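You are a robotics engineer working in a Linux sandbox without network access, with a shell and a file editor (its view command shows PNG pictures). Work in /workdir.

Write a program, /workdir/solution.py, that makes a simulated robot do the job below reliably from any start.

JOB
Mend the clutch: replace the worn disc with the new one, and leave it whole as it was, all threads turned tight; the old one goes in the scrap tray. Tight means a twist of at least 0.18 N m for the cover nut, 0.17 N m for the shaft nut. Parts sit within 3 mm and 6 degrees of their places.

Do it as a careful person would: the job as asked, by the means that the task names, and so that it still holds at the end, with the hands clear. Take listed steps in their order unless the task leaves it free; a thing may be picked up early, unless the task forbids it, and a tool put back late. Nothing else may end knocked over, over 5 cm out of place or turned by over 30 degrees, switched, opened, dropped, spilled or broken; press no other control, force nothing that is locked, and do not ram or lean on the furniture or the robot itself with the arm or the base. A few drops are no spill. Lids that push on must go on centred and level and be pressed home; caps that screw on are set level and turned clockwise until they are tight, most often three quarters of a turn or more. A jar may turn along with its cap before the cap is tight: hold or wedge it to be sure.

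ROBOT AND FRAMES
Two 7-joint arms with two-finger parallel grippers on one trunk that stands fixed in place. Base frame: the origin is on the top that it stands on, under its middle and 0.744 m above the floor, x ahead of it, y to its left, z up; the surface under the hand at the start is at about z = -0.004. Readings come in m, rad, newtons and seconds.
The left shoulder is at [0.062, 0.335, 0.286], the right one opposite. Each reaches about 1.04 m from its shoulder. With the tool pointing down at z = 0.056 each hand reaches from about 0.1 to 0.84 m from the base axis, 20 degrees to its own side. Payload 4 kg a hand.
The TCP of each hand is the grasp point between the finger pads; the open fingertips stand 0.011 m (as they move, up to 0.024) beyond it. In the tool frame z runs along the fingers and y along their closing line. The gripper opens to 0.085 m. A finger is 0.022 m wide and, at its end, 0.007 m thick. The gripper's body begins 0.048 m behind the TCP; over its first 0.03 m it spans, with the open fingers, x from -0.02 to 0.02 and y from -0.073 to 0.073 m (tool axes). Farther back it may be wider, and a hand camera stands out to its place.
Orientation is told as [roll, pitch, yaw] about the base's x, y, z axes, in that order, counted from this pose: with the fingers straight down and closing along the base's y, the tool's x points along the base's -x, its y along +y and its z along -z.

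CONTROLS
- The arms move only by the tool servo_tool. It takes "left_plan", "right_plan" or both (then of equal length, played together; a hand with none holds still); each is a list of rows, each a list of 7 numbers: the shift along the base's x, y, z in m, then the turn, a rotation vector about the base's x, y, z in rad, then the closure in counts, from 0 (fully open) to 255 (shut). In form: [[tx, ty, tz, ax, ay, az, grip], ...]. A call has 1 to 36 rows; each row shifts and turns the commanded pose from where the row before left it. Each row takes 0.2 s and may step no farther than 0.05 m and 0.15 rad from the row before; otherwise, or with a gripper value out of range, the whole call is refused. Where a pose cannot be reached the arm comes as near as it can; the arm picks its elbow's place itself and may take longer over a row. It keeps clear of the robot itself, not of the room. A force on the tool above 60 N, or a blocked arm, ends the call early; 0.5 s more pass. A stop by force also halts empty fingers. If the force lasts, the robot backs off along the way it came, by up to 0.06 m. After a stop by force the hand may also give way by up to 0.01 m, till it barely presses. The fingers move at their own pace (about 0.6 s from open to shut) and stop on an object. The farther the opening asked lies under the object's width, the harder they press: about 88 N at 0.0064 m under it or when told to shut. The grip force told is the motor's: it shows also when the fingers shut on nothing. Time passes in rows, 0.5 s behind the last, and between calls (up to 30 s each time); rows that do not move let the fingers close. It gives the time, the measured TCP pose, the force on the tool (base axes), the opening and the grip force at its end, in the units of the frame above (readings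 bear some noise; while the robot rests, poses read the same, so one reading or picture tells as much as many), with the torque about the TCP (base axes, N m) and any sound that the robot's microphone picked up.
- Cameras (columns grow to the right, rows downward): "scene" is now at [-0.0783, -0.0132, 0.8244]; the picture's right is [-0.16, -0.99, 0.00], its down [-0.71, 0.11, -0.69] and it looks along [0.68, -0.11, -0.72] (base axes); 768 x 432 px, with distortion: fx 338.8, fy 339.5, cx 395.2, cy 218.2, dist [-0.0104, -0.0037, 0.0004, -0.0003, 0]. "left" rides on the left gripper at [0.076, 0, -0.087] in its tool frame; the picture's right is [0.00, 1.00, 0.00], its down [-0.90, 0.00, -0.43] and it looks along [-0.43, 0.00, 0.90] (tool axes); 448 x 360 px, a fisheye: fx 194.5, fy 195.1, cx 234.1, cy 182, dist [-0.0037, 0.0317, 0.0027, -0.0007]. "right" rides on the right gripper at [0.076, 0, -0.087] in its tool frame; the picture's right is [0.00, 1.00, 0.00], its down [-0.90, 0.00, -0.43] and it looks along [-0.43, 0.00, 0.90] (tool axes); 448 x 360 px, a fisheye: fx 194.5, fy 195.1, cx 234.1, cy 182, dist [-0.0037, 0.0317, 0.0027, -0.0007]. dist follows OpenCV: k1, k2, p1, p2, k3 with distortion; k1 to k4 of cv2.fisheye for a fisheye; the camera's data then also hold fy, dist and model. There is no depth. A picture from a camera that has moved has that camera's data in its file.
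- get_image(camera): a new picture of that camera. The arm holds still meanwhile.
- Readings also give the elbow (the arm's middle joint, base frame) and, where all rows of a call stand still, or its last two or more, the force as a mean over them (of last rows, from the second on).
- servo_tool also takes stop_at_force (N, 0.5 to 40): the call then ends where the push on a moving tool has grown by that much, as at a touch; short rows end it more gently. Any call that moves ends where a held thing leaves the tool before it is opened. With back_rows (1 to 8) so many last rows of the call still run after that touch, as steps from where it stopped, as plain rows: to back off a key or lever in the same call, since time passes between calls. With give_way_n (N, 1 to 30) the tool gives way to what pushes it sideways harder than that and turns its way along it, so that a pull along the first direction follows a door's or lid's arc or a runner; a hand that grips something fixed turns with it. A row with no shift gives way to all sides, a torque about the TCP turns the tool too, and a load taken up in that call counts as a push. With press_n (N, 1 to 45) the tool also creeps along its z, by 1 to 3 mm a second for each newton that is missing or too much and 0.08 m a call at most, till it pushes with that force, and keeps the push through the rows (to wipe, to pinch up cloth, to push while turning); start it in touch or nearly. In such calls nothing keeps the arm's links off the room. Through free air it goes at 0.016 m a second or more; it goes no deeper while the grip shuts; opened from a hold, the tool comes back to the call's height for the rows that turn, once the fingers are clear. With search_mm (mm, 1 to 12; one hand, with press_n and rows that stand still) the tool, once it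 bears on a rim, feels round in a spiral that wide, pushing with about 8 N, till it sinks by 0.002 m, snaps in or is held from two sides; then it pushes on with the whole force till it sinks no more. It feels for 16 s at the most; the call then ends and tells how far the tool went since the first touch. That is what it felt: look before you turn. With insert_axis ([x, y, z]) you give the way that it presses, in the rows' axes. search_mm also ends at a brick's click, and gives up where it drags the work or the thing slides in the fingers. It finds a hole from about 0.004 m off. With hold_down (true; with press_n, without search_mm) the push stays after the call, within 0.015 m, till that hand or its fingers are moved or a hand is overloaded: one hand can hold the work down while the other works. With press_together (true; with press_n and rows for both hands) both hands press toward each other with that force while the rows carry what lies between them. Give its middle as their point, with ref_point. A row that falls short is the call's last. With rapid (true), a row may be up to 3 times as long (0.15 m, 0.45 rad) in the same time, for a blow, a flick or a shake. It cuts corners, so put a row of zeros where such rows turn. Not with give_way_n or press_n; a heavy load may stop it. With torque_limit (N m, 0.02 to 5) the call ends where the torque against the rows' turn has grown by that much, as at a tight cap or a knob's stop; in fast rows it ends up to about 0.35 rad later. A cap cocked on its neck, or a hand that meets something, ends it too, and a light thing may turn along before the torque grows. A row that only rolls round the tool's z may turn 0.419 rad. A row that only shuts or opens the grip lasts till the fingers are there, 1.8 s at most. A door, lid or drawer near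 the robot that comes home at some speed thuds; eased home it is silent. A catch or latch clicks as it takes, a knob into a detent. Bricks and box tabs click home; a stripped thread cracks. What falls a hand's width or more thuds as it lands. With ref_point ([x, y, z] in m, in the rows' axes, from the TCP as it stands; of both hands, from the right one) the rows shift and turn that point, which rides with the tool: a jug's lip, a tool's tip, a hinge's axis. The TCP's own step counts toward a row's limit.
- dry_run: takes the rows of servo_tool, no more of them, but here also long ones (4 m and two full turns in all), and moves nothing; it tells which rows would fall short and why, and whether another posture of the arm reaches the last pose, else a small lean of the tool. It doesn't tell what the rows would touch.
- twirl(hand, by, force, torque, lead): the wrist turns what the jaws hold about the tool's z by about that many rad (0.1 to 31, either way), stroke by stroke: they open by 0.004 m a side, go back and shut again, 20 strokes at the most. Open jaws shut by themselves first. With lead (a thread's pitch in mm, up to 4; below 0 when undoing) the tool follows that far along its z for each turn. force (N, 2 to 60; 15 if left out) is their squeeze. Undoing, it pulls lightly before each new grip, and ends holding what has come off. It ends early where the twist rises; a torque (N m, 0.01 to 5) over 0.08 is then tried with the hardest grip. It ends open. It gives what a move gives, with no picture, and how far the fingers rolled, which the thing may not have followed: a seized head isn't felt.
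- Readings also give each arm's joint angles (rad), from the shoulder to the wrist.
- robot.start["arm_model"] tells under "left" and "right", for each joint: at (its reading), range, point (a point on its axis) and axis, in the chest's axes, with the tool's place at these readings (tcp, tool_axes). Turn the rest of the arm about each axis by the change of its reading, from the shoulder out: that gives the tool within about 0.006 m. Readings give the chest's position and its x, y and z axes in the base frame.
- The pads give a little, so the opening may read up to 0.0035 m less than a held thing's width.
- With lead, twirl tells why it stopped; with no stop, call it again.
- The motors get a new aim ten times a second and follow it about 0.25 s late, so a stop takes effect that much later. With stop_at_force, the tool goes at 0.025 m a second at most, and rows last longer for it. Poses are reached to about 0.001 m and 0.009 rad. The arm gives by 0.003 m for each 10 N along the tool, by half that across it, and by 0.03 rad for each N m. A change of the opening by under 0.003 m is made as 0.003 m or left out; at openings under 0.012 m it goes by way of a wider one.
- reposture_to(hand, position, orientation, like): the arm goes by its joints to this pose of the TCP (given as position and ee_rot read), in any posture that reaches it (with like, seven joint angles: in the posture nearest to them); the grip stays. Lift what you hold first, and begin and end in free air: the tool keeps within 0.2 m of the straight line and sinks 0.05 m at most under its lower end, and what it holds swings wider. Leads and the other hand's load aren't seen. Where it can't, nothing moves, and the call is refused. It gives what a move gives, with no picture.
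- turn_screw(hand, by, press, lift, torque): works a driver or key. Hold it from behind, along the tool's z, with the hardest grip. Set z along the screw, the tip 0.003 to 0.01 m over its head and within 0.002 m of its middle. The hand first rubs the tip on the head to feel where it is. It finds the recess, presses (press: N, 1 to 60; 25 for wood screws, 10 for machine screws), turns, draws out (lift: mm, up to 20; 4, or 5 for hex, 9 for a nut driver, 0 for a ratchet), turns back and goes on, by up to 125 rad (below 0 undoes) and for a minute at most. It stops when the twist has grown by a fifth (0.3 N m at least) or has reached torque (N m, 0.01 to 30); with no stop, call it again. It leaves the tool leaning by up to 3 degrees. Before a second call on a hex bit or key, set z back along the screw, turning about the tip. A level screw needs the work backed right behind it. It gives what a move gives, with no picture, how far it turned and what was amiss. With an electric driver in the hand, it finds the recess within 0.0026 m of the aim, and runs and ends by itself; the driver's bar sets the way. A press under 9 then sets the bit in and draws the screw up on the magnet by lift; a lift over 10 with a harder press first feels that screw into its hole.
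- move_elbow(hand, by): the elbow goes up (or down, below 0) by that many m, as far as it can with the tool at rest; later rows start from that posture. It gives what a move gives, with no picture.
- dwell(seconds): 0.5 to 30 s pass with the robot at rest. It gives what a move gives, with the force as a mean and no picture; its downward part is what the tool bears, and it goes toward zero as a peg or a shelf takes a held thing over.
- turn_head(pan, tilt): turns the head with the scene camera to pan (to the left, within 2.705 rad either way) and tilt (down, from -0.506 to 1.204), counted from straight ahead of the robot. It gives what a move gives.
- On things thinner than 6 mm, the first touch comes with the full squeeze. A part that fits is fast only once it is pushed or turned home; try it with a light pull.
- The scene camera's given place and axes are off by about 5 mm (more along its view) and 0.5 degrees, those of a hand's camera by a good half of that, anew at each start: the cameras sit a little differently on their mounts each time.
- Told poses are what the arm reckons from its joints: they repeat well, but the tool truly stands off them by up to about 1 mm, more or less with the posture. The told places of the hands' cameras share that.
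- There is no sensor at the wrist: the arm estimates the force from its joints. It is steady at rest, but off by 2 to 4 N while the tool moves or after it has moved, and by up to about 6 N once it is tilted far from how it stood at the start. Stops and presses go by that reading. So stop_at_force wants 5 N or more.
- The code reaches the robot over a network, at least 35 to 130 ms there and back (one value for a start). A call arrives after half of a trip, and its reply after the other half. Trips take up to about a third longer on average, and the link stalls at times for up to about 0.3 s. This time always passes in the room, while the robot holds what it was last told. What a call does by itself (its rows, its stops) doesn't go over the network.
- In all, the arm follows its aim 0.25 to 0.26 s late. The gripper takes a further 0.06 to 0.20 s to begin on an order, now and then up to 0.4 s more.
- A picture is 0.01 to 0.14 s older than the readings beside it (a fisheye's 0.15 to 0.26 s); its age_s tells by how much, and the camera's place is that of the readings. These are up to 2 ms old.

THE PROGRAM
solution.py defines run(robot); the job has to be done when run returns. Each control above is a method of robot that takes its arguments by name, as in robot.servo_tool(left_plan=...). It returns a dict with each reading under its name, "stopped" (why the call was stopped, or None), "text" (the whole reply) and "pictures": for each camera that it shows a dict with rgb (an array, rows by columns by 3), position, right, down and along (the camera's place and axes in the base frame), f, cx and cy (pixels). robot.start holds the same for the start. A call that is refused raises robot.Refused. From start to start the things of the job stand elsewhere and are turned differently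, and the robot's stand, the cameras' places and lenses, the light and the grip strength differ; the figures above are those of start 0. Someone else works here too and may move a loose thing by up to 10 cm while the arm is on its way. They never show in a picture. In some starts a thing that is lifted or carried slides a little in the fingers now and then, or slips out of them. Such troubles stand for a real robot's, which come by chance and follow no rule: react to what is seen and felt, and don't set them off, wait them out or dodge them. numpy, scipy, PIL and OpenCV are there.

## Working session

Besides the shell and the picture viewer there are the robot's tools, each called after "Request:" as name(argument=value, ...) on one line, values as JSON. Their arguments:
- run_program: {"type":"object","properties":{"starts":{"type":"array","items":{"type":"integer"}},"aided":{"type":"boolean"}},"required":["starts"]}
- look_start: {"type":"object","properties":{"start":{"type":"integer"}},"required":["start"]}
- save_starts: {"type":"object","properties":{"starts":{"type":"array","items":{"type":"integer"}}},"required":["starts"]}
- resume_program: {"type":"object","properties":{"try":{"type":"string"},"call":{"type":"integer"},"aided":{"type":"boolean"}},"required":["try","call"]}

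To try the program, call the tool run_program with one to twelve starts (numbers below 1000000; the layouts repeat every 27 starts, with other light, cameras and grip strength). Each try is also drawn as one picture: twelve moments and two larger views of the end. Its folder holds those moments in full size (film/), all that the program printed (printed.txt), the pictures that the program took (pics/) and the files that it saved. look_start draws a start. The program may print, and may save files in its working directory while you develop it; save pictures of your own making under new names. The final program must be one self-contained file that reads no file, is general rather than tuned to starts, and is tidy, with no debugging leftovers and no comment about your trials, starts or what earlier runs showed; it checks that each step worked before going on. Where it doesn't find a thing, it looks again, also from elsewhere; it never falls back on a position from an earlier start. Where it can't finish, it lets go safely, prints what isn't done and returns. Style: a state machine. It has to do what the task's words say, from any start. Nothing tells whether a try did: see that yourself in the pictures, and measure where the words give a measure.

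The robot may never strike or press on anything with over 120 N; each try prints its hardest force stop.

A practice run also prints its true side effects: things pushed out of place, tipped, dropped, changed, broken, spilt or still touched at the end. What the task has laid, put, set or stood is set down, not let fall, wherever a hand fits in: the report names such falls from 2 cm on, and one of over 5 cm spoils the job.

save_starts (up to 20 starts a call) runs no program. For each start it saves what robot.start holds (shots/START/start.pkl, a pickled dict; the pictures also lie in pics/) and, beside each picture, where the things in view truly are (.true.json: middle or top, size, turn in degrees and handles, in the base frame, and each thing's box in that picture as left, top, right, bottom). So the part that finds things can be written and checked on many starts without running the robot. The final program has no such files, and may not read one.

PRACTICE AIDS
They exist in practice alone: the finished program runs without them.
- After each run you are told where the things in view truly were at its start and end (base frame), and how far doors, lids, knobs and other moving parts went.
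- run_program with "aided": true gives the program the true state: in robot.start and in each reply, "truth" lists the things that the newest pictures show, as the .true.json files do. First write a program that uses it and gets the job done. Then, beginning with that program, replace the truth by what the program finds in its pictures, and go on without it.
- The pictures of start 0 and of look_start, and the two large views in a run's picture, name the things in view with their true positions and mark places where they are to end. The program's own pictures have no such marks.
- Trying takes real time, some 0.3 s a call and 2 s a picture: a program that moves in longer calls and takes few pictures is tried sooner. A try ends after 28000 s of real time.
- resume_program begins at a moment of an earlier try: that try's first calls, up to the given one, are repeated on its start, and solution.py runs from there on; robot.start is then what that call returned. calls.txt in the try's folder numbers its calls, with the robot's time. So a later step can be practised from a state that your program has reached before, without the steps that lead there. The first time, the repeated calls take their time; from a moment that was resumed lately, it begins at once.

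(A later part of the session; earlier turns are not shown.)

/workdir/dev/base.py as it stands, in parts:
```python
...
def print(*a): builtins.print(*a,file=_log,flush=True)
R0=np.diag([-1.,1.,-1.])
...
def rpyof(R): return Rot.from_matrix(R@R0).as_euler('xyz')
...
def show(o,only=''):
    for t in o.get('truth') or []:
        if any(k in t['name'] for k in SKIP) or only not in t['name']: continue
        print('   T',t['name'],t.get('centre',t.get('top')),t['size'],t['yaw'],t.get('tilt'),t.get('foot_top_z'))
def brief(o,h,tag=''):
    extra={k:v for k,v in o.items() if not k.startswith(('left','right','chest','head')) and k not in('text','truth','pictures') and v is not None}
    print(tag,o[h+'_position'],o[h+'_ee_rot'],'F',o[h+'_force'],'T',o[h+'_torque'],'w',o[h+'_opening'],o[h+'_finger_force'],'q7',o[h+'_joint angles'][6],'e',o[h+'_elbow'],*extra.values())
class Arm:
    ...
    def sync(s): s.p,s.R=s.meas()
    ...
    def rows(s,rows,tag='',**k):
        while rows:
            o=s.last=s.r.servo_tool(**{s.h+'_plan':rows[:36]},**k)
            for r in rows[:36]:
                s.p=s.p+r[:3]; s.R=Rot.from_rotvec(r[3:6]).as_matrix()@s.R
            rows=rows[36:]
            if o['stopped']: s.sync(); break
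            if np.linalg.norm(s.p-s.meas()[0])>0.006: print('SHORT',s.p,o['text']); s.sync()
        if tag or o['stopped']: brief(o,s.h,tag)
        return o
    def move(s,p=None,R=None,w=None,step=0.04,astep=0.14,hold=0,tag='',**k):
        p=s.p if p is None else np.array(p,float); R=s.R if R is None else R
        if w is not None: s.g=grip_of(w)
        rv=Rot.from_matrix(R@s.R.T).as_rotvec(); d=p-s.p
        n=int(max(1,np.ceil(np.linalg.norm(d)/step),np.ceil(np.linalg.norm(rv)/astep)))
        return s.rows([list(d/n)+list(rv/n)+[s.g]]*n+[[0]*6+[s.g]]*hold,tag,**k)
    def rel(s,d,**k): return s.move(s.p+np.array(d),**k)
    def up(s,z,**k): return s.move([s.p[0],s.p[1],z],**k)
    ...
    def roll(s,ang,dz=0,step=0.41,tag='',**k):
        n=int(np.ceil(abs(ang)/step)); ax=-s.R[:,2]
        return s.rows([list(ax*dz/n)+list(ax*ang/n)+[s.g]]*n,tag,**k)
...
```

View /workdir/v/a.png

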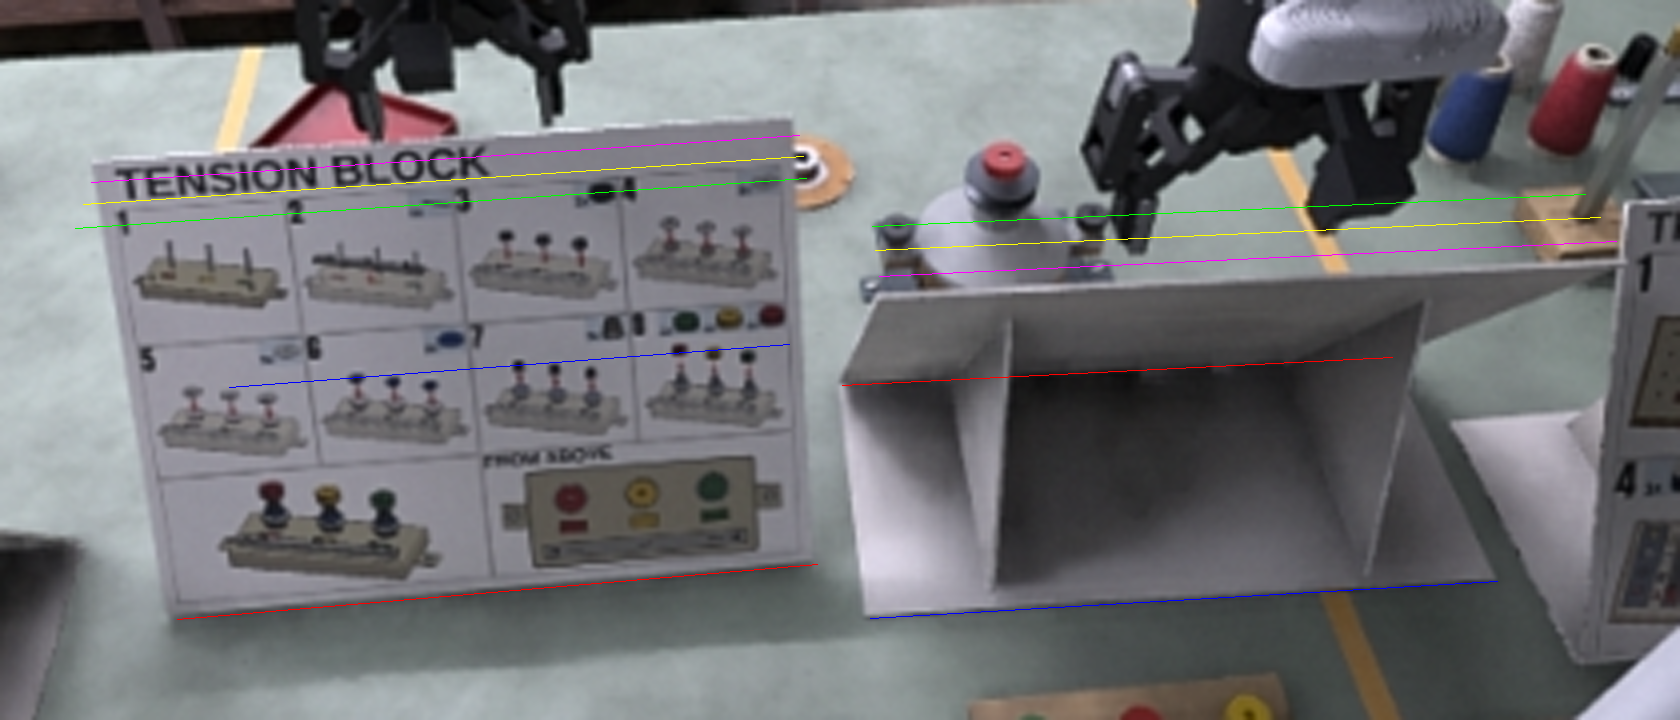

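```bash
cd /workdir; cat > dev/s1.py <<'E'
SH={'left':np.array([0.062,0.335,0.286]),'right':np.array([0.062,-0.335,0.286])}
def tool(h,p,tilt=0,phi=0):
    az=np.arctan2(p[1]-SH[h][1],p[0]-SH[h][0])
    return Rot.from_euler('zyz',[np.pi+phi,-tilt,az]).as_matrix()@R0
def like(h,p,R,phi):
    W=np.array(p)-0.3095*R[:,2]-SH[h]; d=np.linalg.norm(W)
    q4=np.arccos((d*d-0.4208**2-0.3143**2)/(2*0.4208*0.3143))
    q2=np.arccos(W[2]/d)-np.arctan2(0.3143*np.sin(q4),0.4208+0.3143*np.cos(q4))
    q6=np.arccos(R[2,2])-q2-q4; sg=1 if h=='right' else -1
    return [sg*np.arctan2(W[1],W[0]),q2,0,q4,0,q6,sg*phi]
def run(robot):
    A={h:Arm(robot,h) for h in SH}
    tr=[t for t in robot.start['truth'] if t['name']=='shaft nut'][0]; C=np.array(tr['centre'])
    n=[0]
    def pic(h,c,name):
        a=A[h]; a.n=n[0]; o=a.pic(c,name); n[0]+=1; show(o,'new disc'); show(o,'tray'); return o
    def repo(h,p,tilt,phi=0):
        R=tool(h,p,tilt,phi); a=A[h]
        a.last=robot.reposture_to(hand=h,position=list(p),orientation=list(rpyof(R)),like=[float(x) for x in like(h,p,R,phi)]); a.sync()
        brief(a.last,h,'repo'); print(np.round(a.last[h+'_joint angles'],2),np.round(like(h,p,R,phi),2))
    def go(h,p,tilt,phi=0): A[h].move(p,tool(h,p,tilt,phi),hold=1,tag='go',step=0.045)
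    for h in ('right','left'):
        A[h].up(0.42)
        repo(h,[0.42,0.42*np.sign(SH[h][1]),0.40],0.6)
    pic('left','scene','scene')
    pic('left','left','l0'); pic('right','right','r0')
    near=C[0]<0.5
    if not near:
        go('left',[0.43,0.1,0.38],0.7); pic('left','left','l1')
        go('left',[0.72,0.05,0.38],0.6); pic('left','left','l2')
        go('left',[0.72,0.32,0.38],0.6); pic('left','left','l3')
        go('left',[0.42,0.42,0.40],0.6)
        go('right',[0.72,-0.2,0.38],0.6); pic('right','right','r1')
        go('right',[0.70,-0.48,0.38],0.6); pic('right','right','r2')
        h='right'
    else:
        go('right',[0.25,-0.1,0.36],0.4); pic('right','right','r1')
        go('right',[0.42,-0.42,0.40],0.6)
        go('left',[0.2,0.08,0.36],0.4); pic('left','left','l1')
        go('left',[0.38,0.1,0.36],0.4); pic('left','left','l2')
        h='left'
    a=A[h]
    go(h,[C[0],C[1],0.34],0.3)
    go(h,[C[0],C[1],0.22],0.45); pic(h,h,'c0')
    go(h,[C[0],C[1],0.18],0.0); pic(h,h,'c1')
    a.roll(-1.6); a.rel([0,0,0],tag='roll'); pic(h,h,'c2')
    a.roll(3.2); a.rel([0,0,0],tag='roll'); pic(h,h,'c3')
    a.roll(1.3); a.rel([0,0,0.04],hold=1,tag='roll'); pic(h,h,'c4')
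    a.roll(-5.8); a.rel([0,0,0],tag='roll'); print(a.last[h+'_joint angles'])
    a.roll(5.8); a.rel([0,0,0],tag='roll'); print(a.last[h+'_joint angles'])
E
sed -i "s/print('SHORT',s.p,o\['text'\])/print('SHORT',s.p,[l for l in o['text'].split(chr(10)) if 'reach' in l])/" dev/base.py
cat dev/base.py dev/s1.py > solution.py
```

```text
(no output)
```

Request:
run_program(starts=[0,2,7], aided=true)

```text
start 0: the program ran to its end; ended at 60 s after 36 calls; force stops 0; side effects: none; picture: runs/009_start0/film.png
truly, at the start (base frame, m): new disc middle [0.768, -0.04, 0.006], turned -172.0 degrees; clutch cover middle [0.646, -0.316, 0.064], turned 88.0 degrees; belt pulley middle [0.646, -0.316, 0.106], turned 88.0 degrees; cover nut middle [0.643, -0.39, 0.057], turned -117.0 degrees; cover nut middle [0.649, -0.242, 0.057], turned -55.0 degrees; shaft nut middle [0.646, -0.316, 0.123], turned 55.0 degrees; leaflet middle [0.519, 0.059, 0.135], turned -92.0 degrees; leaflet middle [0.43, -0.377, 0.135], turned 88.0 degrees; felt washer middle [0.282, 0.136, 0.015], turned -92.0 degrees; tension nut middle [0.26, -0.372, 0.013], turned -92.0 degrees; tension nut middle [0.262, -0.316, 0.013], turned -92.0 degrees; felt washer middle [0.284, 0.194, 0.015], turned -92.0 degrees; tension nut middle [0.265, -0.259, 0.013], turned -92.0 degrees; eyelet bar middle [0.296, -0.062, 0.005], turned -92.0 degrees; tension disc middle [0.224, 0.138, 0.014], turned -92.0 degrees; felt washer middle [0.286, 0.252, 0.015], turned -92.0 degrees
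truly, at the end (base frame, m): new disc middle [0.768, -0.04, 0.006], turned -172.0 degrees; clutch cover middle [0.646, -0.316, 0.064], turned 88.0 degrees; belt pulley middle [0.646, -0.316, 0.106], turned 88.0 degrees; cover nut middle [0.643, -0.39, 0.057], turned -117.0 degrees; cover nut middle [0.649, -0.242, 0.057], turned -55.0 degrees; shaft nut middle [0.646, -0.316, 0.123], turned 55.0 degrees; scrap tray top [0.769, 0.137, 0.0], turned 82.0 degrees; leaflet middle [0.43, -0.377, 0.135], turned 88.0 degrees; leaflet middle [0.411, 0.544, 0.135], turned 88.0 degrees; leaflet middle [0.519, 0.059, 0.135], turned -92.0 degrees; tension nut middle [0.262, -0.316, 0.013], turned -92.0 degrees; tension nut middle [0.265, -0.259, 0.013], turned -92.0 degrees; felt washer middle [0.286, 0.252, 0.015], turned -92.0 degrees; tension nut middle [0.26, -0.372, 0.013], turned -92.0 degrees

start 2: the program ran to its end; ended at 61 s after 36 calls; force stops 0; side effects: none; picture: runs/009_start2/film.png
truly, at the start (base frame, m): new disc middle [0.969, 0.155, 0.004], turned -82.0 degrees; clutch cover middle [0.658, -0.284, 0.062], turned 85.0 degrees; belt pulley middle [0.658, -0.284, 0.105], turned 85.0 degrees; cover nut middle [0.651, -0.359, 0.056], turned 143.0 degrees; cover nut middle [0.664, -0.209, 0.056], turned -32.0 degrees; shaft nut middle [0.658, -0.284, 0.122], turned -128.0 degrees; scrap tray top [0.781, 0.068, -0.003], turned 36.0 degrees; leaflet middle [0.547, 0.096, 0.123], turned -95.0 degrees; leaflet middle [0.355, -0.771, 0.123], turned -95.0 degrees; felt washer middle [0.318, 0.177, 0.013], turned -95.0 degrees; eyelet bar middle [0.319, -0.015, 0.003], turned -95.0 degrees; waistband patch middle [0.2, -0.613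, 0.012], turned -95.0 degrees; felt washer middle [0.323, 0.24, 0.013], turned -95.0 degrees; tension disc middle [0.255, 0.182, 0.013], turned -95.0 degrees; zip sample middle [0.156, -0.53, 0.014], turned -95.0 degrees; pocket sample middle [0.107, -0.605, 0.012], turned -95.0 degrees
truly, at the end (base frame, m): new disc middle [0.969, 0.155, 0.004], turned -82.0 degrees; clutch cover middle [0.658, -0.284, 0.062], turned 85.0 degrees; belt pulley middle [0.658, -0.284, 0.105], turned 85.0 degrees; cover nut middle [0.651, -0.359, 0.056], turned 143.0 degrees; cover nut middle [0.664, -0.209, 0.056], turned -32.0 degrees; shaft nut middle [0.658, -0.284, 0.122], turned -128.0 degrees; scrap tray top [0.781, 0.068, -0.003], turned 36.0 degrees; leaflet middle [0.457, -0.336, 0.123], turned 82.0 degrees; leaflet middle [0.46, 0.585, 0.123], turned 85.0 degrees; felt washer middle [0.328, 0.303, 0.013], turned -95.0 degrees; leaflet middle [0.547, 0.096, 0.123], turned -95.0 degrees; scrap tray middle [0.781, 0.068, 0.004], turned 36.0 degrees; tension nut middle [0.278, -0.268, 0.009], turned -95.0 degrees; tension nut middle [0.283, -0.208, 0.009], turned -95.0 degrees; felt washer middle [0.323, 0.24, 0.013], turned -95.0 degrees; tension nut middle [0.273, -0.328, 0.009], turned -95.0 degrees

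start 7: the program ran to its end; ended at 55 s after 32 calls; force stops 0; side effects: none; picture: runs/009_start7/film.png
truly, at the start (base frame, m): new disc middle [0.059, -0.202, 0.009], turned 127.0 degrees; clutch cover middle [0.303, 0.179, 0.071], turned -96.0 degrees; belt pulley middle [0.303, 0.179, 0.117], turned -96.0 degrees; cover nut middle [0.311, 0.259, 0.065], turned -84.0 degrees; cover nut middle [0.295, 0.1, 0.064], turned -96.0 degrees; shaft nut middle [0.303, 0.179, 0.135], turned -96.0 degrees; scrap tray top [0.201, -0.021, 0.002], turned -80.0 degrees; leaflet middle [0.522, 0.227, 0.137], turned -96.0 degrees; leaflet middle [0.406, -0.203, 0.137], turned 84.0 degrees; scrap tray middle [0.201, -0.021, 0.009], turned -80.0 degrees
truly, at the end (base frame, m): new disc middle [0.059, -0.202, 0.009], turned 127.0 degrees; clutch cover middle [0.303, 0.179, 0.071], turned -96.0 degrees; belt pulley middle [0.303, 0.179, 0.117], turned -96.0 degrees; cover nut middle [0.311, 0.259, 0.065], turned -84.0 degrees; cover nut middle [0.295, 0.1, 0.064], turned -96.0 degrees; shaft nut middle [0.303, 0.179, 0.135], turned -96.0 degrees; scrap tray top [0.201, -0.021, 0.002], turned -80.0 degrees; leaflet middle [0.522, 0.227, 0.137], turned -96.0 degrees; scrap tray middle [0.201, -0.021, 0.009], turned -80.0 degrees; leaflet middle [0.406, -0.203, 0.137], turned 84.0 degrees; leaflet middle [0.484, -0.694, 0.137], turned -96.0 degrees; tension nut middle [0.684, 0.155, 0.015], turned 84.0 degrees; tension nut middle [0.678, 0.098, 0.015], turned 84.0 degrees; felt washer middle [0.628, -0.409, 0.017], turned 84.0 degrees; tension nut middle [0.69, 0.213, 0.015], turned 84.0 degrees; felt washer middle [0.633, -0.352, 0.017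], turned 84.0 degrees
```

```bash
cd /workdir; ls runs; cut -c1-200 runs/009_start0/log.txt | grep -v "^   T";  grep -E "roll|SHORT|stopped" runs/*11_start7/log.txt | cut -c1-200
```

```text
002_start1
004_start7
005_start7
006_start7
007_start7
008_start7
009_start0
009_start2
009_start7
repo [0.4196, -0.4195, 0.3998] [0.002, 0.597, 2.909] F [1.1, -1.3, -0.6] T [0.26, 0.22, 0.12] w 0.0851 0.0 q7 0.002 e [-0.0549, -0.313, 0.6901] 8.9
[-0.2  -0.28  0.04  1.96  0.01  0.86  0.  ] [-0.23 -0.29  0.    1.97  0.    0.86  0.  ]
repo [0.4199, 0.4201, 0.3999] [0.0, 0.6, -2.91] F [-0.7, -1.8, -2.1] T [0.42, -0.25, 0.29] w 0.0851 0.0 q7 0.04 e [-0.0538, 0.3058, 0.6899] 17.7
[-0.26 -0.28  0.    1.96 -0.02  0.86  0.04] [-0.23 -0.29  0.    1.97  0.    0.86  0.  ]
go [0.4301, 0.0994, 0.3799] [0.002, 0.696, 2.579] F [-0.6, -1.6, -1.5] T [0.2, -0.02, 0.13] w 0.0851 0.0 q7 0.182 e [-0.007, 0.3451, 0.7009] 20.4
go [0.7204, 0.0502, 0.3799] [-0.002, 0.6, 2.728] F [-0.8, -1.7, -1.0] T [0.19, -0.03, 0.24] w 0.0851 0.1 q7 -0.091 e [0.2849, 0.273, 0.636] 22.6
go [0.7206, 0.3206, 0.3802] [-0.001, 0.599, 3.119] F [-0.5, -1.3, -1.0] T [0.05, -0.08, 0.08] w 0.0851 0.0 q7 -0.049 e [0.234, 0.35, 0.6682] 24.8
go [0.4203, 0.4209, 0.3999] [0.002, 0.599, -2.904] F [-1.7, -0.2, -1.1] T [0.11, -0.38, 0.08] w 0.0851 0.1 q7 0.03 e [-0.0531, 0.3068, 0.6908] 27.2
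go [0.7209, -0.1996, 0.38] [-0.006, 0.602, -2.944] F [1.7, -1.7, -0.5] T [0.33, 0.06, 0.23] w 0.0851 0.1 q7 -0.075 e [0.2479, -0.322, 0.662] 29.9
go [0.7001, -0.4813, 0.3806] [-0.004, 0.602, 2.916] F [2.5, -2.5, 1.3] T [0.49, 0.52, 0.33] w 0.0851 0.1 q7 -0.024 e [0.2222, -0.3861, 0.6703] 32.3
go [0.6462, -0.3163, 0.3406] [-0.002, 0.302, -3.11] F [1.3, -2.1, 0.2] T [0.43, 0.18, 0.19] w 0.0851 0.2 q7 -0.049 e [0.2429, -0.3511, 0.664] 34.1
go [0.6462, -0.316, 0.2205] [-0.004, 0.452, -3.11] F [3.6, -2.8, 0.9] T [0.53, 0.5, 0.16] w 0.0851 0.1 q7 -0.087 e [0.2451, -0.352, 0.663] 35.5
go [0.6466, -0.3164, 0.1807] [0.0, 0.002, -3.109] F [0.7, 0.0, 0.0] T [-0.01, 0.29, 0.19] w 0.0851 0.1 q7 -0.051 e [0.3499, -0.3478, 0.59] 37.1
roll [0.6465, -0.3162, 0.1801] [-0.003, 0.002, 1.578] F [0.8, 0.2, 0.7] T [-0.11, 0.2, 0.12] w 0.0851 0.0 q7 -1.105 e [0.3639, -0.1821, 0.5368] 39.7
roll [0.6467, -0.3162, 0.1799] [-0.003, 0.005, -1.508] F [3.2, -0.2, -0.4] T [-0.04, 0.58, 0.02] w 0.0851 0.1 q7 1.033 e [0.3911, -0.4991, 0.4838] 43.5
roll [0.6463, -0.3159, 0.2204] [-0.003, 0.005, -0.211] F [0.5, -0.5, 0.0] T [0.2, 0.33, 0.1] w 0.0851 0.1 q7 2.307 e [0.3989, -0.4981, 0.4709] 46.6
roll [0.6462, -0.3164, 0.2201] [-0.002, 0.002, 0.276] F [-0.1, -0.1, -0.1] T [0.13, 0.15, 0.06] w 0.0851 0.2 q7 -2.409 e [0.3633, -0.181, 0.538] 53.1
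[0.483, 0.916, 1.145, 1.094, -0.803, 1.559, -2.409]
roll [0.6464, -0.3167, 0.2205] [0.002, 0.003, -0.21] F [0.2, -2.2, -0.2] T [0.25, 0.29, 0.07] w 0.0851 0.1 q7 2.381 e [0.382, -0.485, 0.508] 59.6
[-0.421, 1.03, -1.281, 1.035, 0.962, 1.625, 2.381]grep: runs/*11_start7/log.txt: No such file or directory
```

Request:
run_program(starts=[1,3,4,5,6,8,9,10,11,12,13,14], aided=true)

```text
start 1: the program ran to its end; ended at 64 s after 36 calls; force stops 0; side effects: none; picture: runs/010_start1/film.png
truly, at the start (base frame, m): clutch cover middle [0.703, -0.328, 0.06], turned 95.0 degrees; belt pulley middle [0.703, -0.328, 0.103], turned 95.0 degrees; cover nut middle [0.71, -0.402, 0.053], turned 95.0 degrees; cover nut middle [0.696, -0.254, 0.055], turned -33.0 degrees; shaft nut middle [0.703, -0.328, 0.12], turned 95.0 degrees; leaflet middle [0.527, 0.027, 0.131], turned -85.0 degrees; leaflet middle [0.497, -0.418, 0.131], turned 95.0 degrees; tension nut middle [0.324, -0.316, 0.009], turned -85.0 degrees; tension nut middle [0.33, -0.379, 0.009], turned -85.0 degrees; tension nut middle [0.336, -0.442, 0.009], turned -85.0 degrees; beehive spring middle [0.261, -0.322, 0.01], turned -85.0 degrees; felt washer middle [0.287, 0.065, 0.012], turned -85.0 degrees; felt washer middle [0.281, 0.129, 0.012], turned -85.0 degrees; beehive spring middle [0.267, -0.385, 0.01], turned -85.0 degrees; spring board middle [0.267, -0.385, -0.003], turned -85.0 degrees; eyelet bar middle [0.322, -0.124, 0.001], turned -85.0 degrees
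truly, at the end (base frame, m): new disc middle [0.744, 0.169, 0.002], turned -175.0 degrees; clutch cover middle [0.703, -0.328, 0.06], turned 95.0 degrees; belt pulley middle [0.703, -0.328, 0.103], turned 95.0 degrees; cover nut middle [0.71, -0.402, 0.053], turned 95.0 degrees; cover nut middle [0.696, -0.254, 0.055], turned -33.0 degrees; shaft nut middle [0.703, -0.328, 0.12], turned 95.0 degrees; scrap tray top [0.827, -0.071, -0.004], turned 144.0 degrees; leaflet middle [0.497, -0.418, 0.131], turned 95.0 degrees; leaflet middle [0.355, 0.492, 0.131], turned 95.0 degrees; scrap tray middle [0.827, -0.071, 0.003], turned 144.0 degrees; leaflet middle [0.527, 0.027, 0.131], turned -85.0 degrees; tension nut middle [0.33, -0.379, 0.009], turned -85.0 degrees; tension nut middle [0.324, -0.316, 0.009], turned -85.0 degrees; tension nut middle [0.336, -0.442, 0.009], turned -85.0 degrees

start 3: the program ran to its end; ended at 60 s after 36 calls; force stops 0; side effects: none; picture: runs/010_start3/film.png
truly, at the start (base frame, m): clutch cover middle [0.676, -0.276, 0.063], turned 85.0 degrees; belt pulley middle [0.676, -0.276, 0.107], turned 85.0 degrees; cover nut middle [0.669, -0.351, 0.056], turned 85.0 degrees; cover nut middle [0.682, -0.201, 0.056], turned 85.0 degrees; shaft nut middle [0.676, -0.276, 0.125], turned -84.0 degrees; scrap tray top [0.789, -0.079, -0.002], turned 134.0 degrees; leaflet middle [0.457, -0.327, 0.133], turned 85.0 degrees; tension nut middle [0.293, -0.258, 0.01], turned -95.0 degrees; tension nut middle [0.288, -0.316, 0.01], turned -95.0 degrees; tension nut middle [0.298, -0.201, 0.01], turned -95.0 degrees; beehive spring middle [0.236, -0.253, 0.011], turned -95.0 degrees; beehive spring middle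 [0.231, -0.311, 0.011], turned -95.0 degrees; beehive spring middle [0.241, -0.196, 0.011], turned -95.0 degrees; spring board middle [0.236, -0.253, -0.002], turned -95.0 degrees; leaflet middle [0.566, 0.105, 0.133], turned -95.0 degrees; seat bush middle [0.178, -0.248, 0.008], turned -95.0 degrees
truly, at the end (base frame, m): new disc middle [0.867, 0.195, 0.004], turned 84.0 degrees; clutch cover middle [0.676, -0.276, 0.063], turned 85.0 degrees; belt pulley middle [0.676, -0.276, 0.107], turned 85.0 degrees; cover nut middle [0.669, -0.351, 0.056], turned 85.0 degrees; cover nut middle [0.682, -0.201, 0.056], turned 85.0 degrees; shaft nut middle [0.676, -0.276, 0.125], turned -84.0 degrees; scrap tray top [0.789, -0.079, -0.002], turned 134.0 degrees; leaflet middle [0.457, -0.327, 0.133], turned 85.0 degrees; scrap tray middle [0.789, -0.079, 0.005], turned 134.0 degrees; leaflet middle [0.48, 0.594, 0.133], turned 85.0 degrees; felt washer middle [0.347, 0.311, 0.014], turned -95.0 degrees; leaflet middle [0.566, 0.105, 0.133], turned -95.0 degrees; felt washer middle [0.341, 0.25, 0.014], turned -95.0 degrees; tension nut middle [0.293, -0.258, 0.01], turned -95.0 degrees; tension nut middle [0.298, -0.201, 0.01], turned -95.0 degrees; tension nut middle [0.288, -0.316, 0.01], turned -95.0 degrees

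start 4: the program ran to its end; ended at 60 s after 36 calls; force stops 0; side effects: none; picture: runs/010_start4/film.png
truly, at the start (base frame, m): clutch cover middle [0.674, -0.267, 0.068], turned 92.0 degrees; belt pulley middle [0.674, -0.267, 0.112], turned 92.0 degrees; cover nut middle [0.676, -0.343, 0.063], turned -168.0 degrees; cover nut middle [0.672, -0.192, 0.061], turned 92.0 degrees; shaft nut middle [0.674, -0.267, 0.128], turned 92.0 degrees; scrap tray top [0.857, -0.043, 0.004], turned 126.0 degrees; leaflet middle [0.523, 0.099, 0.133], turned -88.0 degrees; felt washer middle [0.285, 0.155, 0.019], turned -88.0 degrees; leaflet middle [0.463, -0.343, 0.133], turned 92.0 degrees; tension nut middle [0.291, -0.235, 0.015], turned -88.0 degrees; felt washer middle [0.284, 0.218, 0.019], turned -88.0 degrees; tension disc middle [0.223, 0.154, 0.019], turned -88.0 degrees; tension nut middle [0.292, -0.292, 0.015], turned -88.0 degrees; beehive spring middle [0.233, -0.236, 0.016], turned -88.0 degrees; beehive spring middle [0.235, -0.294, 0.016], turned -88.0 degrees; eyelet bar middle [0.308, -0.037, 0.009], turned -88.0 degrees
truly, at the end (base frame, m): new disc middle [0.77, 0.163, 0.01], turned -176.0 degrees; clutch cover middle [0.674, -0.267, 0.068], turned 92.0 degrees; belt pulley middle [0.674, -0.267, 0.112], turned 92.0 degrees; cover nut middle [0.676, -0.343, 0.063], turned -168.0 degrees; cover nut middle [0.672, -0.192, 0.061], turned 92.0 degrees; shaft nut middle [0.674, -0.267, 0.128], turned 92.0 degrees; scrap tray top [0.857, -0.043, 0.004], turned 126.0 degrees; leaflet middle [0.463, -0.343, 0.133], turned 92.0 degrees; leaflet middle [0.383, 0.575, 0.133], turned 92.0 degrees; scrap tray middle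 [0.857, -0.043, 0.011], turned 126.0 degrees; leaflet middle [0.523, 0.099, 0.133], turned -88.0 degrees; felt washer middle [0.282, 0.28, 0.019], turned -88.0 degrees; tension nut middle [0.292, -0.292, 0.015], turned -88.0 degrees; tension nut middle [0.291, -0.235, 0.015], turned -88.0 degrees; tension nut middle [0.294, -0.35, 0.015], turned -88.0 degrees

start 5: the program ran to its end; ended at 61 s after 36 calls; force stops 0; side effects: none; picture: runs/010_start5/film.png
truly, at the start (base frame, m): new disc middle [0.925, 0.193, 0.001], turned -47.0 degrees; clutch cover middle [0.677, -0.226, 0.061], turned 92.0 degrees; belt pulley middle [0.677, -0.226, 0.105], turned 92.0 degrees; cover nut middle [0.679, -0.303, 0.055], turned -143.0 degrees; cover nut middle [0.675, -0.149, 0.055], turned -162.0 degrees; shaft nut middle [0.677, -0.226, 0.122], turned 92.0 degrees; scrap tray top [0.902, -0.092, -0.006], turned 125.0 degrees; leaflet middle [0.525, 0.14, 0.129], turned -88.0 degrees; leaflet middle [0.465, -0.302, 0.129], turned 92.0 degrees; tension nut middle [0.293, -0.195, 0.006], turned -88.0 degrees; tension nut middle [0.295, -0.252, 0.006], turned -88.0 degrees; felt washer middle [0.281, 0.201, 0.008], turned -88.0 degrees; eyelet bar middle [0.31, 0.003, 0.0], turned -88.0 degrees; beehive spring middle [0.236, -0.196, 0.006], turned -88.0 degrees; beehive spring middle [0.237, -0.254, 0.006], turned -88.0 degrees; tension nut middle [0.296, -0.309, 0.006], turned -88.0 degrees
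truly, at the end (base frame, m): new disc middle [0.925, 0.193, 0.001], turned -47.0 degrees; clutch cover middle [0.677, -0.226, 0.061], turned 92.0 degrees; belt pulley middle [0.677, -0.226, 0.105], turned 92.0 degrees; cover nut middle [0.679, -0.303, 0.055], turned -143.0 degrees; cover nut middle [0.675, -0.149, 0.055], turned -162.0 degrees; shaft nut middle [0.677, -0.226, 0.122], turned 92.0 degrees; scrap tray top [0.902, -0.092, -0.006], turned 125.0 degrees; leaflet middle [0.465, -0.302, 0.129], turned 92.0 degrees; scrap tray middle [0.902, -0.092, 0.001], turned 125.0 degrees; leaflet middle [0.383, 0.616, 0.129], turned 92.0 degrees; leaflet middle [0.525, 0.14, 0.129], turned -88.0 degrees; felt washer middle [0.277, 0.314, 0.008], turned -88.0 degrees; tension nut middle [0.295, -0.252, 0.006], turned -88.0 degrees; tension nut middle [0.293, -0.195, 0.006], turned -88.0 degrees; tension nut middle [0.296, -0.309, 0.006], turned -88.0 degrees; felt washer middle [0.279, 0.258, 0.008], turned -88.0 degrees

start 6: the program ran to its end; ended at 60 s after 36 calls; force stops 0; side effects: none; picture: runs/010_start6/film.png
truly, at the start (base frame, m): new disc middle [0.868, -0.058, 0.005], turned 128.0 degrees; clutch cover middle [0.677, -0.23, 0.062], turned 90.0 degrees; belt pulley middle [0.677, -0.23, 0.105], turned 90.0 degrees; cover nut middle [0.677, -0.304, 0.056], turned -80.0 degrees; cover nut middle [0.677, -0.156, 0.056], turned 97.0 degrees; shaft nut middle [0.677, -0.23, 0.122], turned 157.0 degrees; leaflet middle [0.463, -0.3, 0.133], turned 90.0 degrees; tension nut middle [0.298, -0.306, 0.011], turned -90.0 degrees; leaflet middle [0.536, 0.14, 0.133], turned -90.0 degrees; tension nut middle [0.298, -0.245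, 0.011], turned -90.0 degrees; tension nut middle [0.298, -0.184, 0.011], turned -90.0 degrees; beehive spring middle [0.237, -0.306, 0.013], turned -90.0 degrees; beehive spring middle [0.237, -0.245, 0.013], turned -90.0 degrees; spring board middle [0.237, -0.245, -0.001], turned -90.0 degrees; eyelet bar middle [0.317, 0.01, 0.004], turned -90.0 degrees; felt washer middle [0.293, 0.209, 0.012], turned -90.0 degrees
truly, at the end (base frame, m): new disc middle [0.868, -0.058, 0.005], turned 128.0 degrees; clutch cover middle [0.677, -0.23, 0.062], turned 90.0 degrees; belt pulley middle [0.677, -0.23, 0.105], turned 90.0 degrees; cover nut middle [0.677, -0.304, 0.056], turned -80.0 degrees; cover nut middle [0.677, -0.156, 0.056], turned 97.0 degrees; shaft nut middle [0.677, -0.23, 0.122], turned 157.0 degrees; scrap tray top [0.849, 0.277, -0.001], turned 70.0 degrees; leaflet middle [0.463, -0.3, 0.133], turned 90.0 degrees; leaflet middle [0.408, 0.62, 0.133], turned 90.0 degrees; felt washer middle [0.293, 0.32, 0.012], turned -90.0 degrees; leaflet middle [0.536, 0.14, 0.133], turned -90.0 degrees; tension nut middle [0.298, -0.245, 0.011], turned -90.0 degrees; tension nut middle [0.298, -0.184, 0.011], turned -90.0 degrees; felt washer middle [0.293, 0.265, 0.012], turned -90.0 degrees; tension nut middle [0.298, -0.306, 0.011], turned -90.0 degrees

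start 8: the program ran to its end; ended at 59 s after 36 calls; force stops 0; side effects: none; picture: runs/010_start8/film.png
truly, at the start (base frame, m): new disc middle [0.842, -0.157, 0.006], turned -106.0 degrees; clutch cover middle [0.656, -0.318, 0.064], turned 83.0 degrees; belt pulley middle [0.656, -0.318, 0.106], turned 83.0 degrees; cover nut middle [0.647, -0.391, 0.057], turned -31.0 degrees; cover nut middle [0.665, -0.244, 0.058], turned 118.0 degrees; shaft nut middle [0.656, -0.318, 0.124], turned 95.0 degrees; leaflet middle [0.56, 0.066, 0.127], turned -97.0 degrees; leaflet middle [0.433, -0.361, 0.127], turned 79.0 degrees; felt washer middle [0.331, 0.16, 0.015], turned -97.0 degrees; tension nut middle [0.277, -0.287, 0.014], turned -97.0 degrees; tension nut middle [0.285, -0.227, 0.014], turned -97.0 degrees; felt washer middle [0.338, 0.219, 0.015], turned -97.0 degrees; eyelet bar middle [0.327, -0.036, 0.005], turned -97.0 degrees; tension nut middle [0.27, -0.347, 0.014], turned -97.0 degrees; tension disc middle [0.271, 0.167, 0.015], turned -97.0 degrees; beehive spring middle [0.217, -0.28, 0.015], turned -97.0 degrees
truly, at the end (base frame, m): new disc middle [0.842, -0.157, 0.006], turned -106.0 degrees; clutch cover middle [0.656, -0.318, 0.064], turned 83.0 degrees; belt pulley middle [0.656, -0.318, 0.106], turned 83.0 degrees; cover nut middle [0.647, -0.391, 0.057], turned -31.0 degrees; cover nut middle [0.665, -0.244, 0.058], turned 118.0 degrees; shaft nut middle [0.656, -0.318, 0.124], turned 95.0 degrees; scrap tray top [0.857, 0.148, 0.001], turned -104.0 degrees; leaflet middle [0.433, -0.361, 0.127], turned 79.0 degrees; leaflet middle [0.491, 0.558, 0.127], turned 83.0 degrees; felt washer middle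 [0.346, 0.279, 0.015], turned -97.0 degrees; leaflet middle [0.56, 0.066, 0.127], turned -97.0 degrees; tension nut middle [0.277, -0.287, 0.014], turned -97.0 degrees; tension nut middle [0.285, -0.227, 0.014], turned -97.0 degrees; tension nut middle [0.27, -0.347, 0.014], turned -97.0 degrees; felt washer middle [0.338, 0.219, 0.015], turned -97.0 degrees

start 9: the program ran to its end; ended at 63 s after 36 calls; force stops 0; side effects: none; picture: runs/010_start9/film.png
truly, at the start (base frame, m): clutch cover middle [0.677, -0.249, 0.06], turned 92.0 degrees; belt pulley middle [0.677, -0.249, 0.103], turned 92.0 degrees; cover nut middle [0.679, -0.324, 0.053], turned 92.0 degrees; cover nut middle [0.675, -0.174, 0.054], turned -144.0 degrees; shaft nut middle [0.677, -0.249, 0.121], turned -35.0 degrees; scrap tray top [0.828, -0.083, -0.004], turned -152.0 degrees; leaflet middle [0.465, -0.325, 0.131], turned 92.0 degrees; leaflet middle [0.526, 0.117, 0.131], turned -88.0 degrees; felt washer middle [0.284, 0.176, 0.011], turned -88.0 degrees; tension nut middle [0.294, -0.275, 0.009], turned -88.0 degrees; tension nut middle [0.293, -0.218, 0.009], turned -88.0 degrees; eyelet bar middle [0.31, -0.019, 0.002], turned -88.0 degrees; tension nut middle [0.296, -0.332, 0.009], turned -88.0 degrees; tension disc middle [0.225, 0.175, 0.01], turned -88.0 degrees; felt washer middle [0.282, 0.235, 0.011], turned -88.0 degrees; tension disc middle [0.223, 0.234, 0.01], turned -88.0 degrees
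truly, at the end (base frame, m): new disc middle [0.805, 0.256, 0.002], turned -118.0 degrees; clutch cover middle [0.677, -0.249, 0.06], turned 92.0 degrees; belt pulley middle [0.677, -0.249, 0.103], turned 92.0 degrees; cover nut middle [0.679, -0.324, 0.053], turned 92.0 degrees; cover nut middle [0.675, -0.174, 0.054], turned -144.0 degrees; shaft nut middle [0.677, -0.249, 0.121], turned -35.0 degrees; scrap tray top [0.828, -0.083, -0.004], turned -152.0 degrees; leaflet middle [0.465, -0.325, 0.131], turned 92.0 degrees; scrap tray middle [0.828, -0.083, 0.002], turned -152.0 degrees; leaflet middle [0.385, 0.593, 0.131], turned 92.0 degrees; leaflet middle [0.526, 0.117, 0.131], turned -88.0 degrees; felt washer middle [0.281, 0.294, 0.011], turned -88.0 degrees; tension nut middle [0.294, -0.275, 0.009], turned -88.0 degrees; tension nut middle [0.293, -0.218, 0.009], turned -88.0 degrees; tension nut middle [0.296, -0.332, 0.009], turned -88.0 degrees

start 10: the program ran to its end; ended at 59 s after 36 calls; force stops 0; side effects: none; picture: runs/010_start10/film.png
truly, at the start (base frame, m): new disc middle [0.922, -0.156, 0.007], turned 69.0 degrees; clutch cover middle [0.692, -0.326, 0.065], turned 95.0 degrees; belt pulley middle [0.692, -0.326, 0.107], turned 95.0 degrees; cover nut middle [0.698, -0.399, 0.059], turned -120.0 degrees; cover nut middle [0.685, -0.252, 0.058], turned 95.0 degrees; shaft nut middle [0.692, -0.326, 0.125], turned -19.0 degrees; leaflet middle [0.485, -0.414, 0.135], turned 95.0 degrees; leaflet middle [0.519, 0.031, 0.135], turned -85.0 degrees; tension nut middle [0.307, -0.316, 0.015], turned -85.0 degrees; tension nut middle [0.312, -0.373, 0.015], turned -85.0 degrees; tension nut middle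 [0.317, -0.431, 0.015], turned -85.0 degrees; beehive spring middle [0.25, -0.321, 0.015], turned -85.0 degrees; beehive spring middle [0.255, -0.378, 0.015], turned -85.0 degrees; spring board middle [0.255, -0.378, 0.002], turned -85.0 degrees; beehive spring middle [0.26, -0.436, 0.015], turned -85.0 degrees; eyelet bar middle [0.312, -0.117, 0.007], turned -85.0 degrees
truly, at the end (base frame, m): new disc middle [0.922, -0.156, 0.007], turned 69.0 degrees; clutch cover middle [0.692, -0.326, 0.065], turned 95.0 degrees; belt pulley middle [0.692, -0.326, 0.107], turned 95.0 degrees; cover nut middle [0.698, -0.399, 0.059], turned -120.0 degrees; cover nut middle [0.685, -0.252, 0.058], turned 95.0 degrees; shaft nut middle [0.692, -0.326, 0.125], turned -19.0 degrees; scrap tray top [0.779, 0.233, 0.002], turned 95.0 degrees; leaflet middle [0.485, -0.414, 0.135], turned 95.0 degrees; leaflet middle [0.351, 0.498, 0.135], turned 95.0 degrees; leaflet middle [0.519, 0.031, 0.135], turned -85.0 degrees; tension nut middle [0.312, -0.373, 0.015], turned -85.0 degrees; tension nut middle [0.307, -0.316, 0.015], turned -85.0 degrees; tension nut middle [0.317, -0.431, 0.015], turned -85.0 degrees

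start 11: the program ran to its end; ended at 62 s after 36 calls; force stops 0; side effects: none; picture: runs/010_start11/film.png
truly, at the start (base frame, m): new disc middle [0.886, 0.226, 0.005], turned 40.0 degrees; clutch cover middle [0.682, -0.25, 0.063], turned 88.0 degrees; belt pulley middle [0.682, -0.25, 0.106], turned 88.0 degrees; cover nut middle [0.679, -0.324, 0.057], turned -110.0 degrees; cover nut middle [0.684, -0.175, 0.056], turned 88.0 degrees; shaft nut middle [0.682, -0.25, 0.122], turned 88.0 degrees; leaflet middle [0.553, 0.125, 0.12], turned -92.0 degrees; leaflet middle [0.403, -0.75, 0.12], turned -92.0 degrees; waistband patch middle [0.243, -0.607, 0.012], turned -92.0 degrees; felt washer middle [0.313, 0.203, 0.013], turned -92.0 degrees; eyelet bar middle [0.33, 0.003, 0.004], turned -92.0 degrees; zip sample middle [0.192, -0.517, 0.015], turned -92.0 degrees; pocket sample middle [0.144, -0.604, 0.013], turned -92.0 degrees; tension disc middle [0.257, 0.205, 0.012], turned -92.0 degrees; sample rest middle [0.191, -0.538, 0.003], turned -92.0 degrees; felt washer middle [0.315, 0.258, 0.013], turned -92.0 degrees
truly, at the end (base frame, m): new disc middle [0.886, 0.226, 0.005], turned 40.0 degrees; clutch cover middle [0.682, -0.25, 0.063], turned 88.0 degrees; belt pulley middle [0.682, -0.25, 0.106], turned 88.0 degrees; cover nut middle [0.679, -0.324, 0.057], turned -110.0 degrees; cover nut middle [0.684, -0.175, 0.056], turned 88.0 degrees; shaft nut middle [0.682, -0.25, 0.122], turned 88.0 degrees; scrap tray top [0.809, 0.015, -0.001], turned 100.0 degrees; leaflet middle [0.479, -0.336, 0.12], turned 85.0 degrees; scrap tray middle [0.809, 0.015, 0.007], turned 100.0 degrees; leaflet middle [0.443,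 0.609, 0.12], turned 88.0 degrees; felt washer middle [0.317, 0.314, 0.013], turned -92.0 degrees; leaflet middle [0.553, 0.125, 0.12], turned -92.0 degrees; felt washer middle [0.315, 0.258, 0.013], turned -92.0 degrees; tension nut middle [0.297, -0.251, 0.011], turned -92.0 degrees; tension nut middle [0.299, -0.195, 0.011], turned -92.0 degrees; tension nut middle [0.295, -0.307, 0.011], turned -92.0 degrees

start 12: the program ran to its end; ended at 61 s after 36 calls; force stops 0; side effects: none; picture: runs/010_start12/film.png
truly, at the start (base frame, m): clutch cover middle [0.676, -0.249, 0.06], turned 87.0 degrees; belt pulley middle [0.676, -0.249, 0.103], turned 87.0 degrees; cover nut middle [0.672, -0.323, 0.053], turned 87.0 degrees; cover nut middle [0.681, -0.175, 0.053], turned 87.0 degrees; shaft nut middle [0.676, -0.249, 0.12], turned 7.0 degrees; scrap tray top [0.811, -0.012, -0.004], turned 173.0 degrees; leaflet middle [0.557, 0.129, 0.125], turned -93.0 degrees; felt washer middle [0.324, 0.207, 0.012], turned -93.0 degrees; eyelet bar middle [0.331, 0.013, 0.002], turned -93.0 degrees; felt washer middle [0.328, 0.268, 0.012], turned -93.0 degrees; tension disc middle [0.263, 0.211, 0.012], turned -93.0 degrees; leaflet middle [0.459, -0.306, 0.125], turned 87.0 degrees; tension disc middle [0.267, 0.272, 0.012], turned -93.0 degrees; felt washer middle [0.331, 0.329, 0.012], turned -93.0 degrees; disc board middle [0.267, 0.272, 0.003], turned -93.0 degrees; tension nut middle [0.291, -0.241, 0.008], turned -93.0 degrees
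truly, at the end (base frame, m): new disc middle [0.823, 0.218, 0.003], turned -56.0 degrees; clutch cover middle [0.676, -0.249, 0.06], turned 87.0 degrees; belt pulley middle [0.676, -0.249, 0.103], turned 87.0 degrees; cover nut middle [0.672, -0.323, 0.053], turned 87.0 degrees; cover nut middle [0.681, -0.175, 0.053], turned 87.0 degrees; shaft nut middle [0.676, -0.249, 0.12], turned 7.0 degrees; scrap tray top [0.811, -0.012, -0.004], turned 173.0 degrees; leaflet middle [0.459, -0.306, 0.125], turned 87.0 degrees; scrap tray middle [0.811, -0.012, 0.003], turned 173.0 degrees; leaflet middle [0.459, 0.616, 0.125], turned 87.0 degrees; felt washer middle [0.331, 0.329, 0.012], turned -93.0 degrees; felt washer middle [0.328, 0.268, 0.012], turned -93.0 degrees; leaflet middle [0.557, 0.129, 0.125], turned -93.0 degrees; tension nut middle [0.291, -0.241, 0.008], turned -93.0 degrees; tension nut middle [0.295, -0.185, 0.008], turned -93.0 degrees; tension disc middle [0.267, 0.272, 0.012], turned -93.0 degrees

start 13: the program ran to its end; ended at 63 s after 36 calls; force stops 0; side effects: none; picture: runs/010_start13/film.png
truly, at the start (base frame, m): clutch cover middle [0.653, -0.276, 0.062], turned 88.0 degrees; belt pulley middle [0.653, -0.276, 0.105], turned 88.0 degrees; cover nut middle [0.65, -0.352, 0.055], turned 88.0 degrees; cover nut middle [0.657, -0.201, 0.055], turned 88.0 degrees; shaft nut middle [0.653, -0.276, 0.122], turned 88.0 degrees; scrap tray top [0.786, -0.099, -0.002], turned 174.0 degrees; leaflet middle [0.437, -0.337, 0.132], turned 88.0 degrees; leaflet middle [0.528, 0.099, 0.132], turned -92.0 degrees; tension nut middle [0.273, -0.275, 0.01], turned -92.0 degrees; tension nut middle [0.275, -0.215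, 0.01], turned -92.0 degrees; tension nut middle [0.27, -0.334, 0.01], turned -92.0 degrees; felt washer middle [0.295, 0.172, 0.013], turned -92.0 degrees; tension disc middle [0.232, 0.175, 0.013], turned -92.0 degrees; eyelet bar middle [0.304, -0.021, 0.003], turned -92.0 degrees; felt washer middle [0.298, 0.235, 0.013], turned -92.0 degrees; beehive spring middle [0.213, -0.272, 0.011], turned -92.0 degrees
truly, at the end (base frame, m): new disc middle [0.843, 0.236, 0.004], turned -122.0 degrees; clutch cover middle [0.653, -0.276, 0.062], turned 88.0 degrees; belt pulley middle [0.653, -0.276, 0.105], turned 88.0 degrees; cover nut middle [0.65, -0.352, 0.055], turned 88.0 degrees; cover nut middle [0.657, -0.201, 0.055], turned 88.0 degrees; shaft nut middle [0.653, -0.276, 0.122], turned 88.0 degrees; scrap tray top [0.786, -0.099, -0.002], turned 174.0 degrees; leaflet middle [0.437, -0.337, 0.132], turned 88.0 degrees; scrap tray middle [0.786, -0.099, 0.005], turned 174.0 degrees; leaflet middle [0.422, 0.584, 0.132], turned 88.0 degrees; felt washer middle [0.3, 0.297, 0.013], turned -92.0 degrees; leaflet middle [0.528, 0.099, 0.132], turned -92.0 degrees; tension nut middle [0.273, -0.275, 0.01], turned -92.0 degrees; tension nut middle [0.275, -0.215, 0.01], turned -92.0 degrees; tension nut middle [0.27, -0.334, 0.01], turned -92.0 degrees; felt washer middle [0.298, 0.235, 0.013], turned -92.0 degrees

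start 14: the program ran to its end; ended at 61 s after 36 calls; force stops 0; side effects: none; picture: runs/010_start14/film.png
truly, at the start (base frame, m): new disc middle [0.8, -0.148, 0.002], turned 133.0 degrees; clutch cover middle [0.659, -0.274, 0.06], turned 88.0 degrees; belt pulley middle [0.659, -0.274, 0.102], turned 88.0 degrees; cover nut middle [0.656, -0.348, 0.053], turned 88.0 degrees; cover nut middle [0.661, -0.2, 0.054], turned 122.0 degrees; shaft nut middle [0.659, -0.274, 0.119], turned -40.0 degrees; scrap tray top [0.87, 0.233, -0.004], turned 148.0 degrees; leaflet middle [0.531, 0.101, 0.122], turned -92.0 degrees; leaflet middle [0.466, -0.342, 0.122], turned 86.0 degrees; tension nut middle [0.283, -0.275, 0.008], turned -92.0 degrees; tension nut middle [0.28, -0.34, 0.008], turned -92.0 degrees; tension nut middle [0.285, -0.211, 0.008], turned -92.0 degrees; beehive spring middle [0.218, -0.273, 0.009], turned -92.0 degrees; beehive spring middle [0.216, -0.337, 0.009], turned -92.0 degrees; beehive spring middle [0.221, -0.208, 0.009], turned -92.0 degrees; spring board middle [0.218, -0.273, -0.004], turned -92.0 degrees
truly, at the end (base frame, m): new disc middle [0.8, -0.148, 0.002], turned 133.0 degrees; clutch cover middle [0.659, -0.274, 0.06], turned 88.0 degrees; belt pulley middle [0.659, -0.274, 0.102], turned 88.0 degrees; cover nut middle [0.656, -0.348, 0.053], turned 88.0 degrees; cover nut middle [0.661, -0.2, 0.054], turned 122.0 degrees; shaft nut middle [0.659, -0.274, 0.119], turned -40.0 degrees; scrap tray top [0.87, 0.233, -0.004], turned 148.0 degrees; leaflet middle [0.466, -0.342, 0.122], turned 86.0 degrees; leaflet middle [0.421, 0.585, 0.122], turned 88.0 degrees; leaflet middle [0.531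, 0.101, 0.122], turned -92.0 degrees; felt washer middle [0.298, 0.293, 0.01], turned -92.0 degrees; tension nut middle [0.283, -0.275, 0.008], turned -92.0 degrees; tension nut middle [0.285, -0.211, 0.008], turned -92.0 degrees; tension nut middle [0.28, -0.34, 0.008], turned -92.0 degrees; felt washer middle [0.296, 0.235, 0.01], turned -92.0 degrees
```

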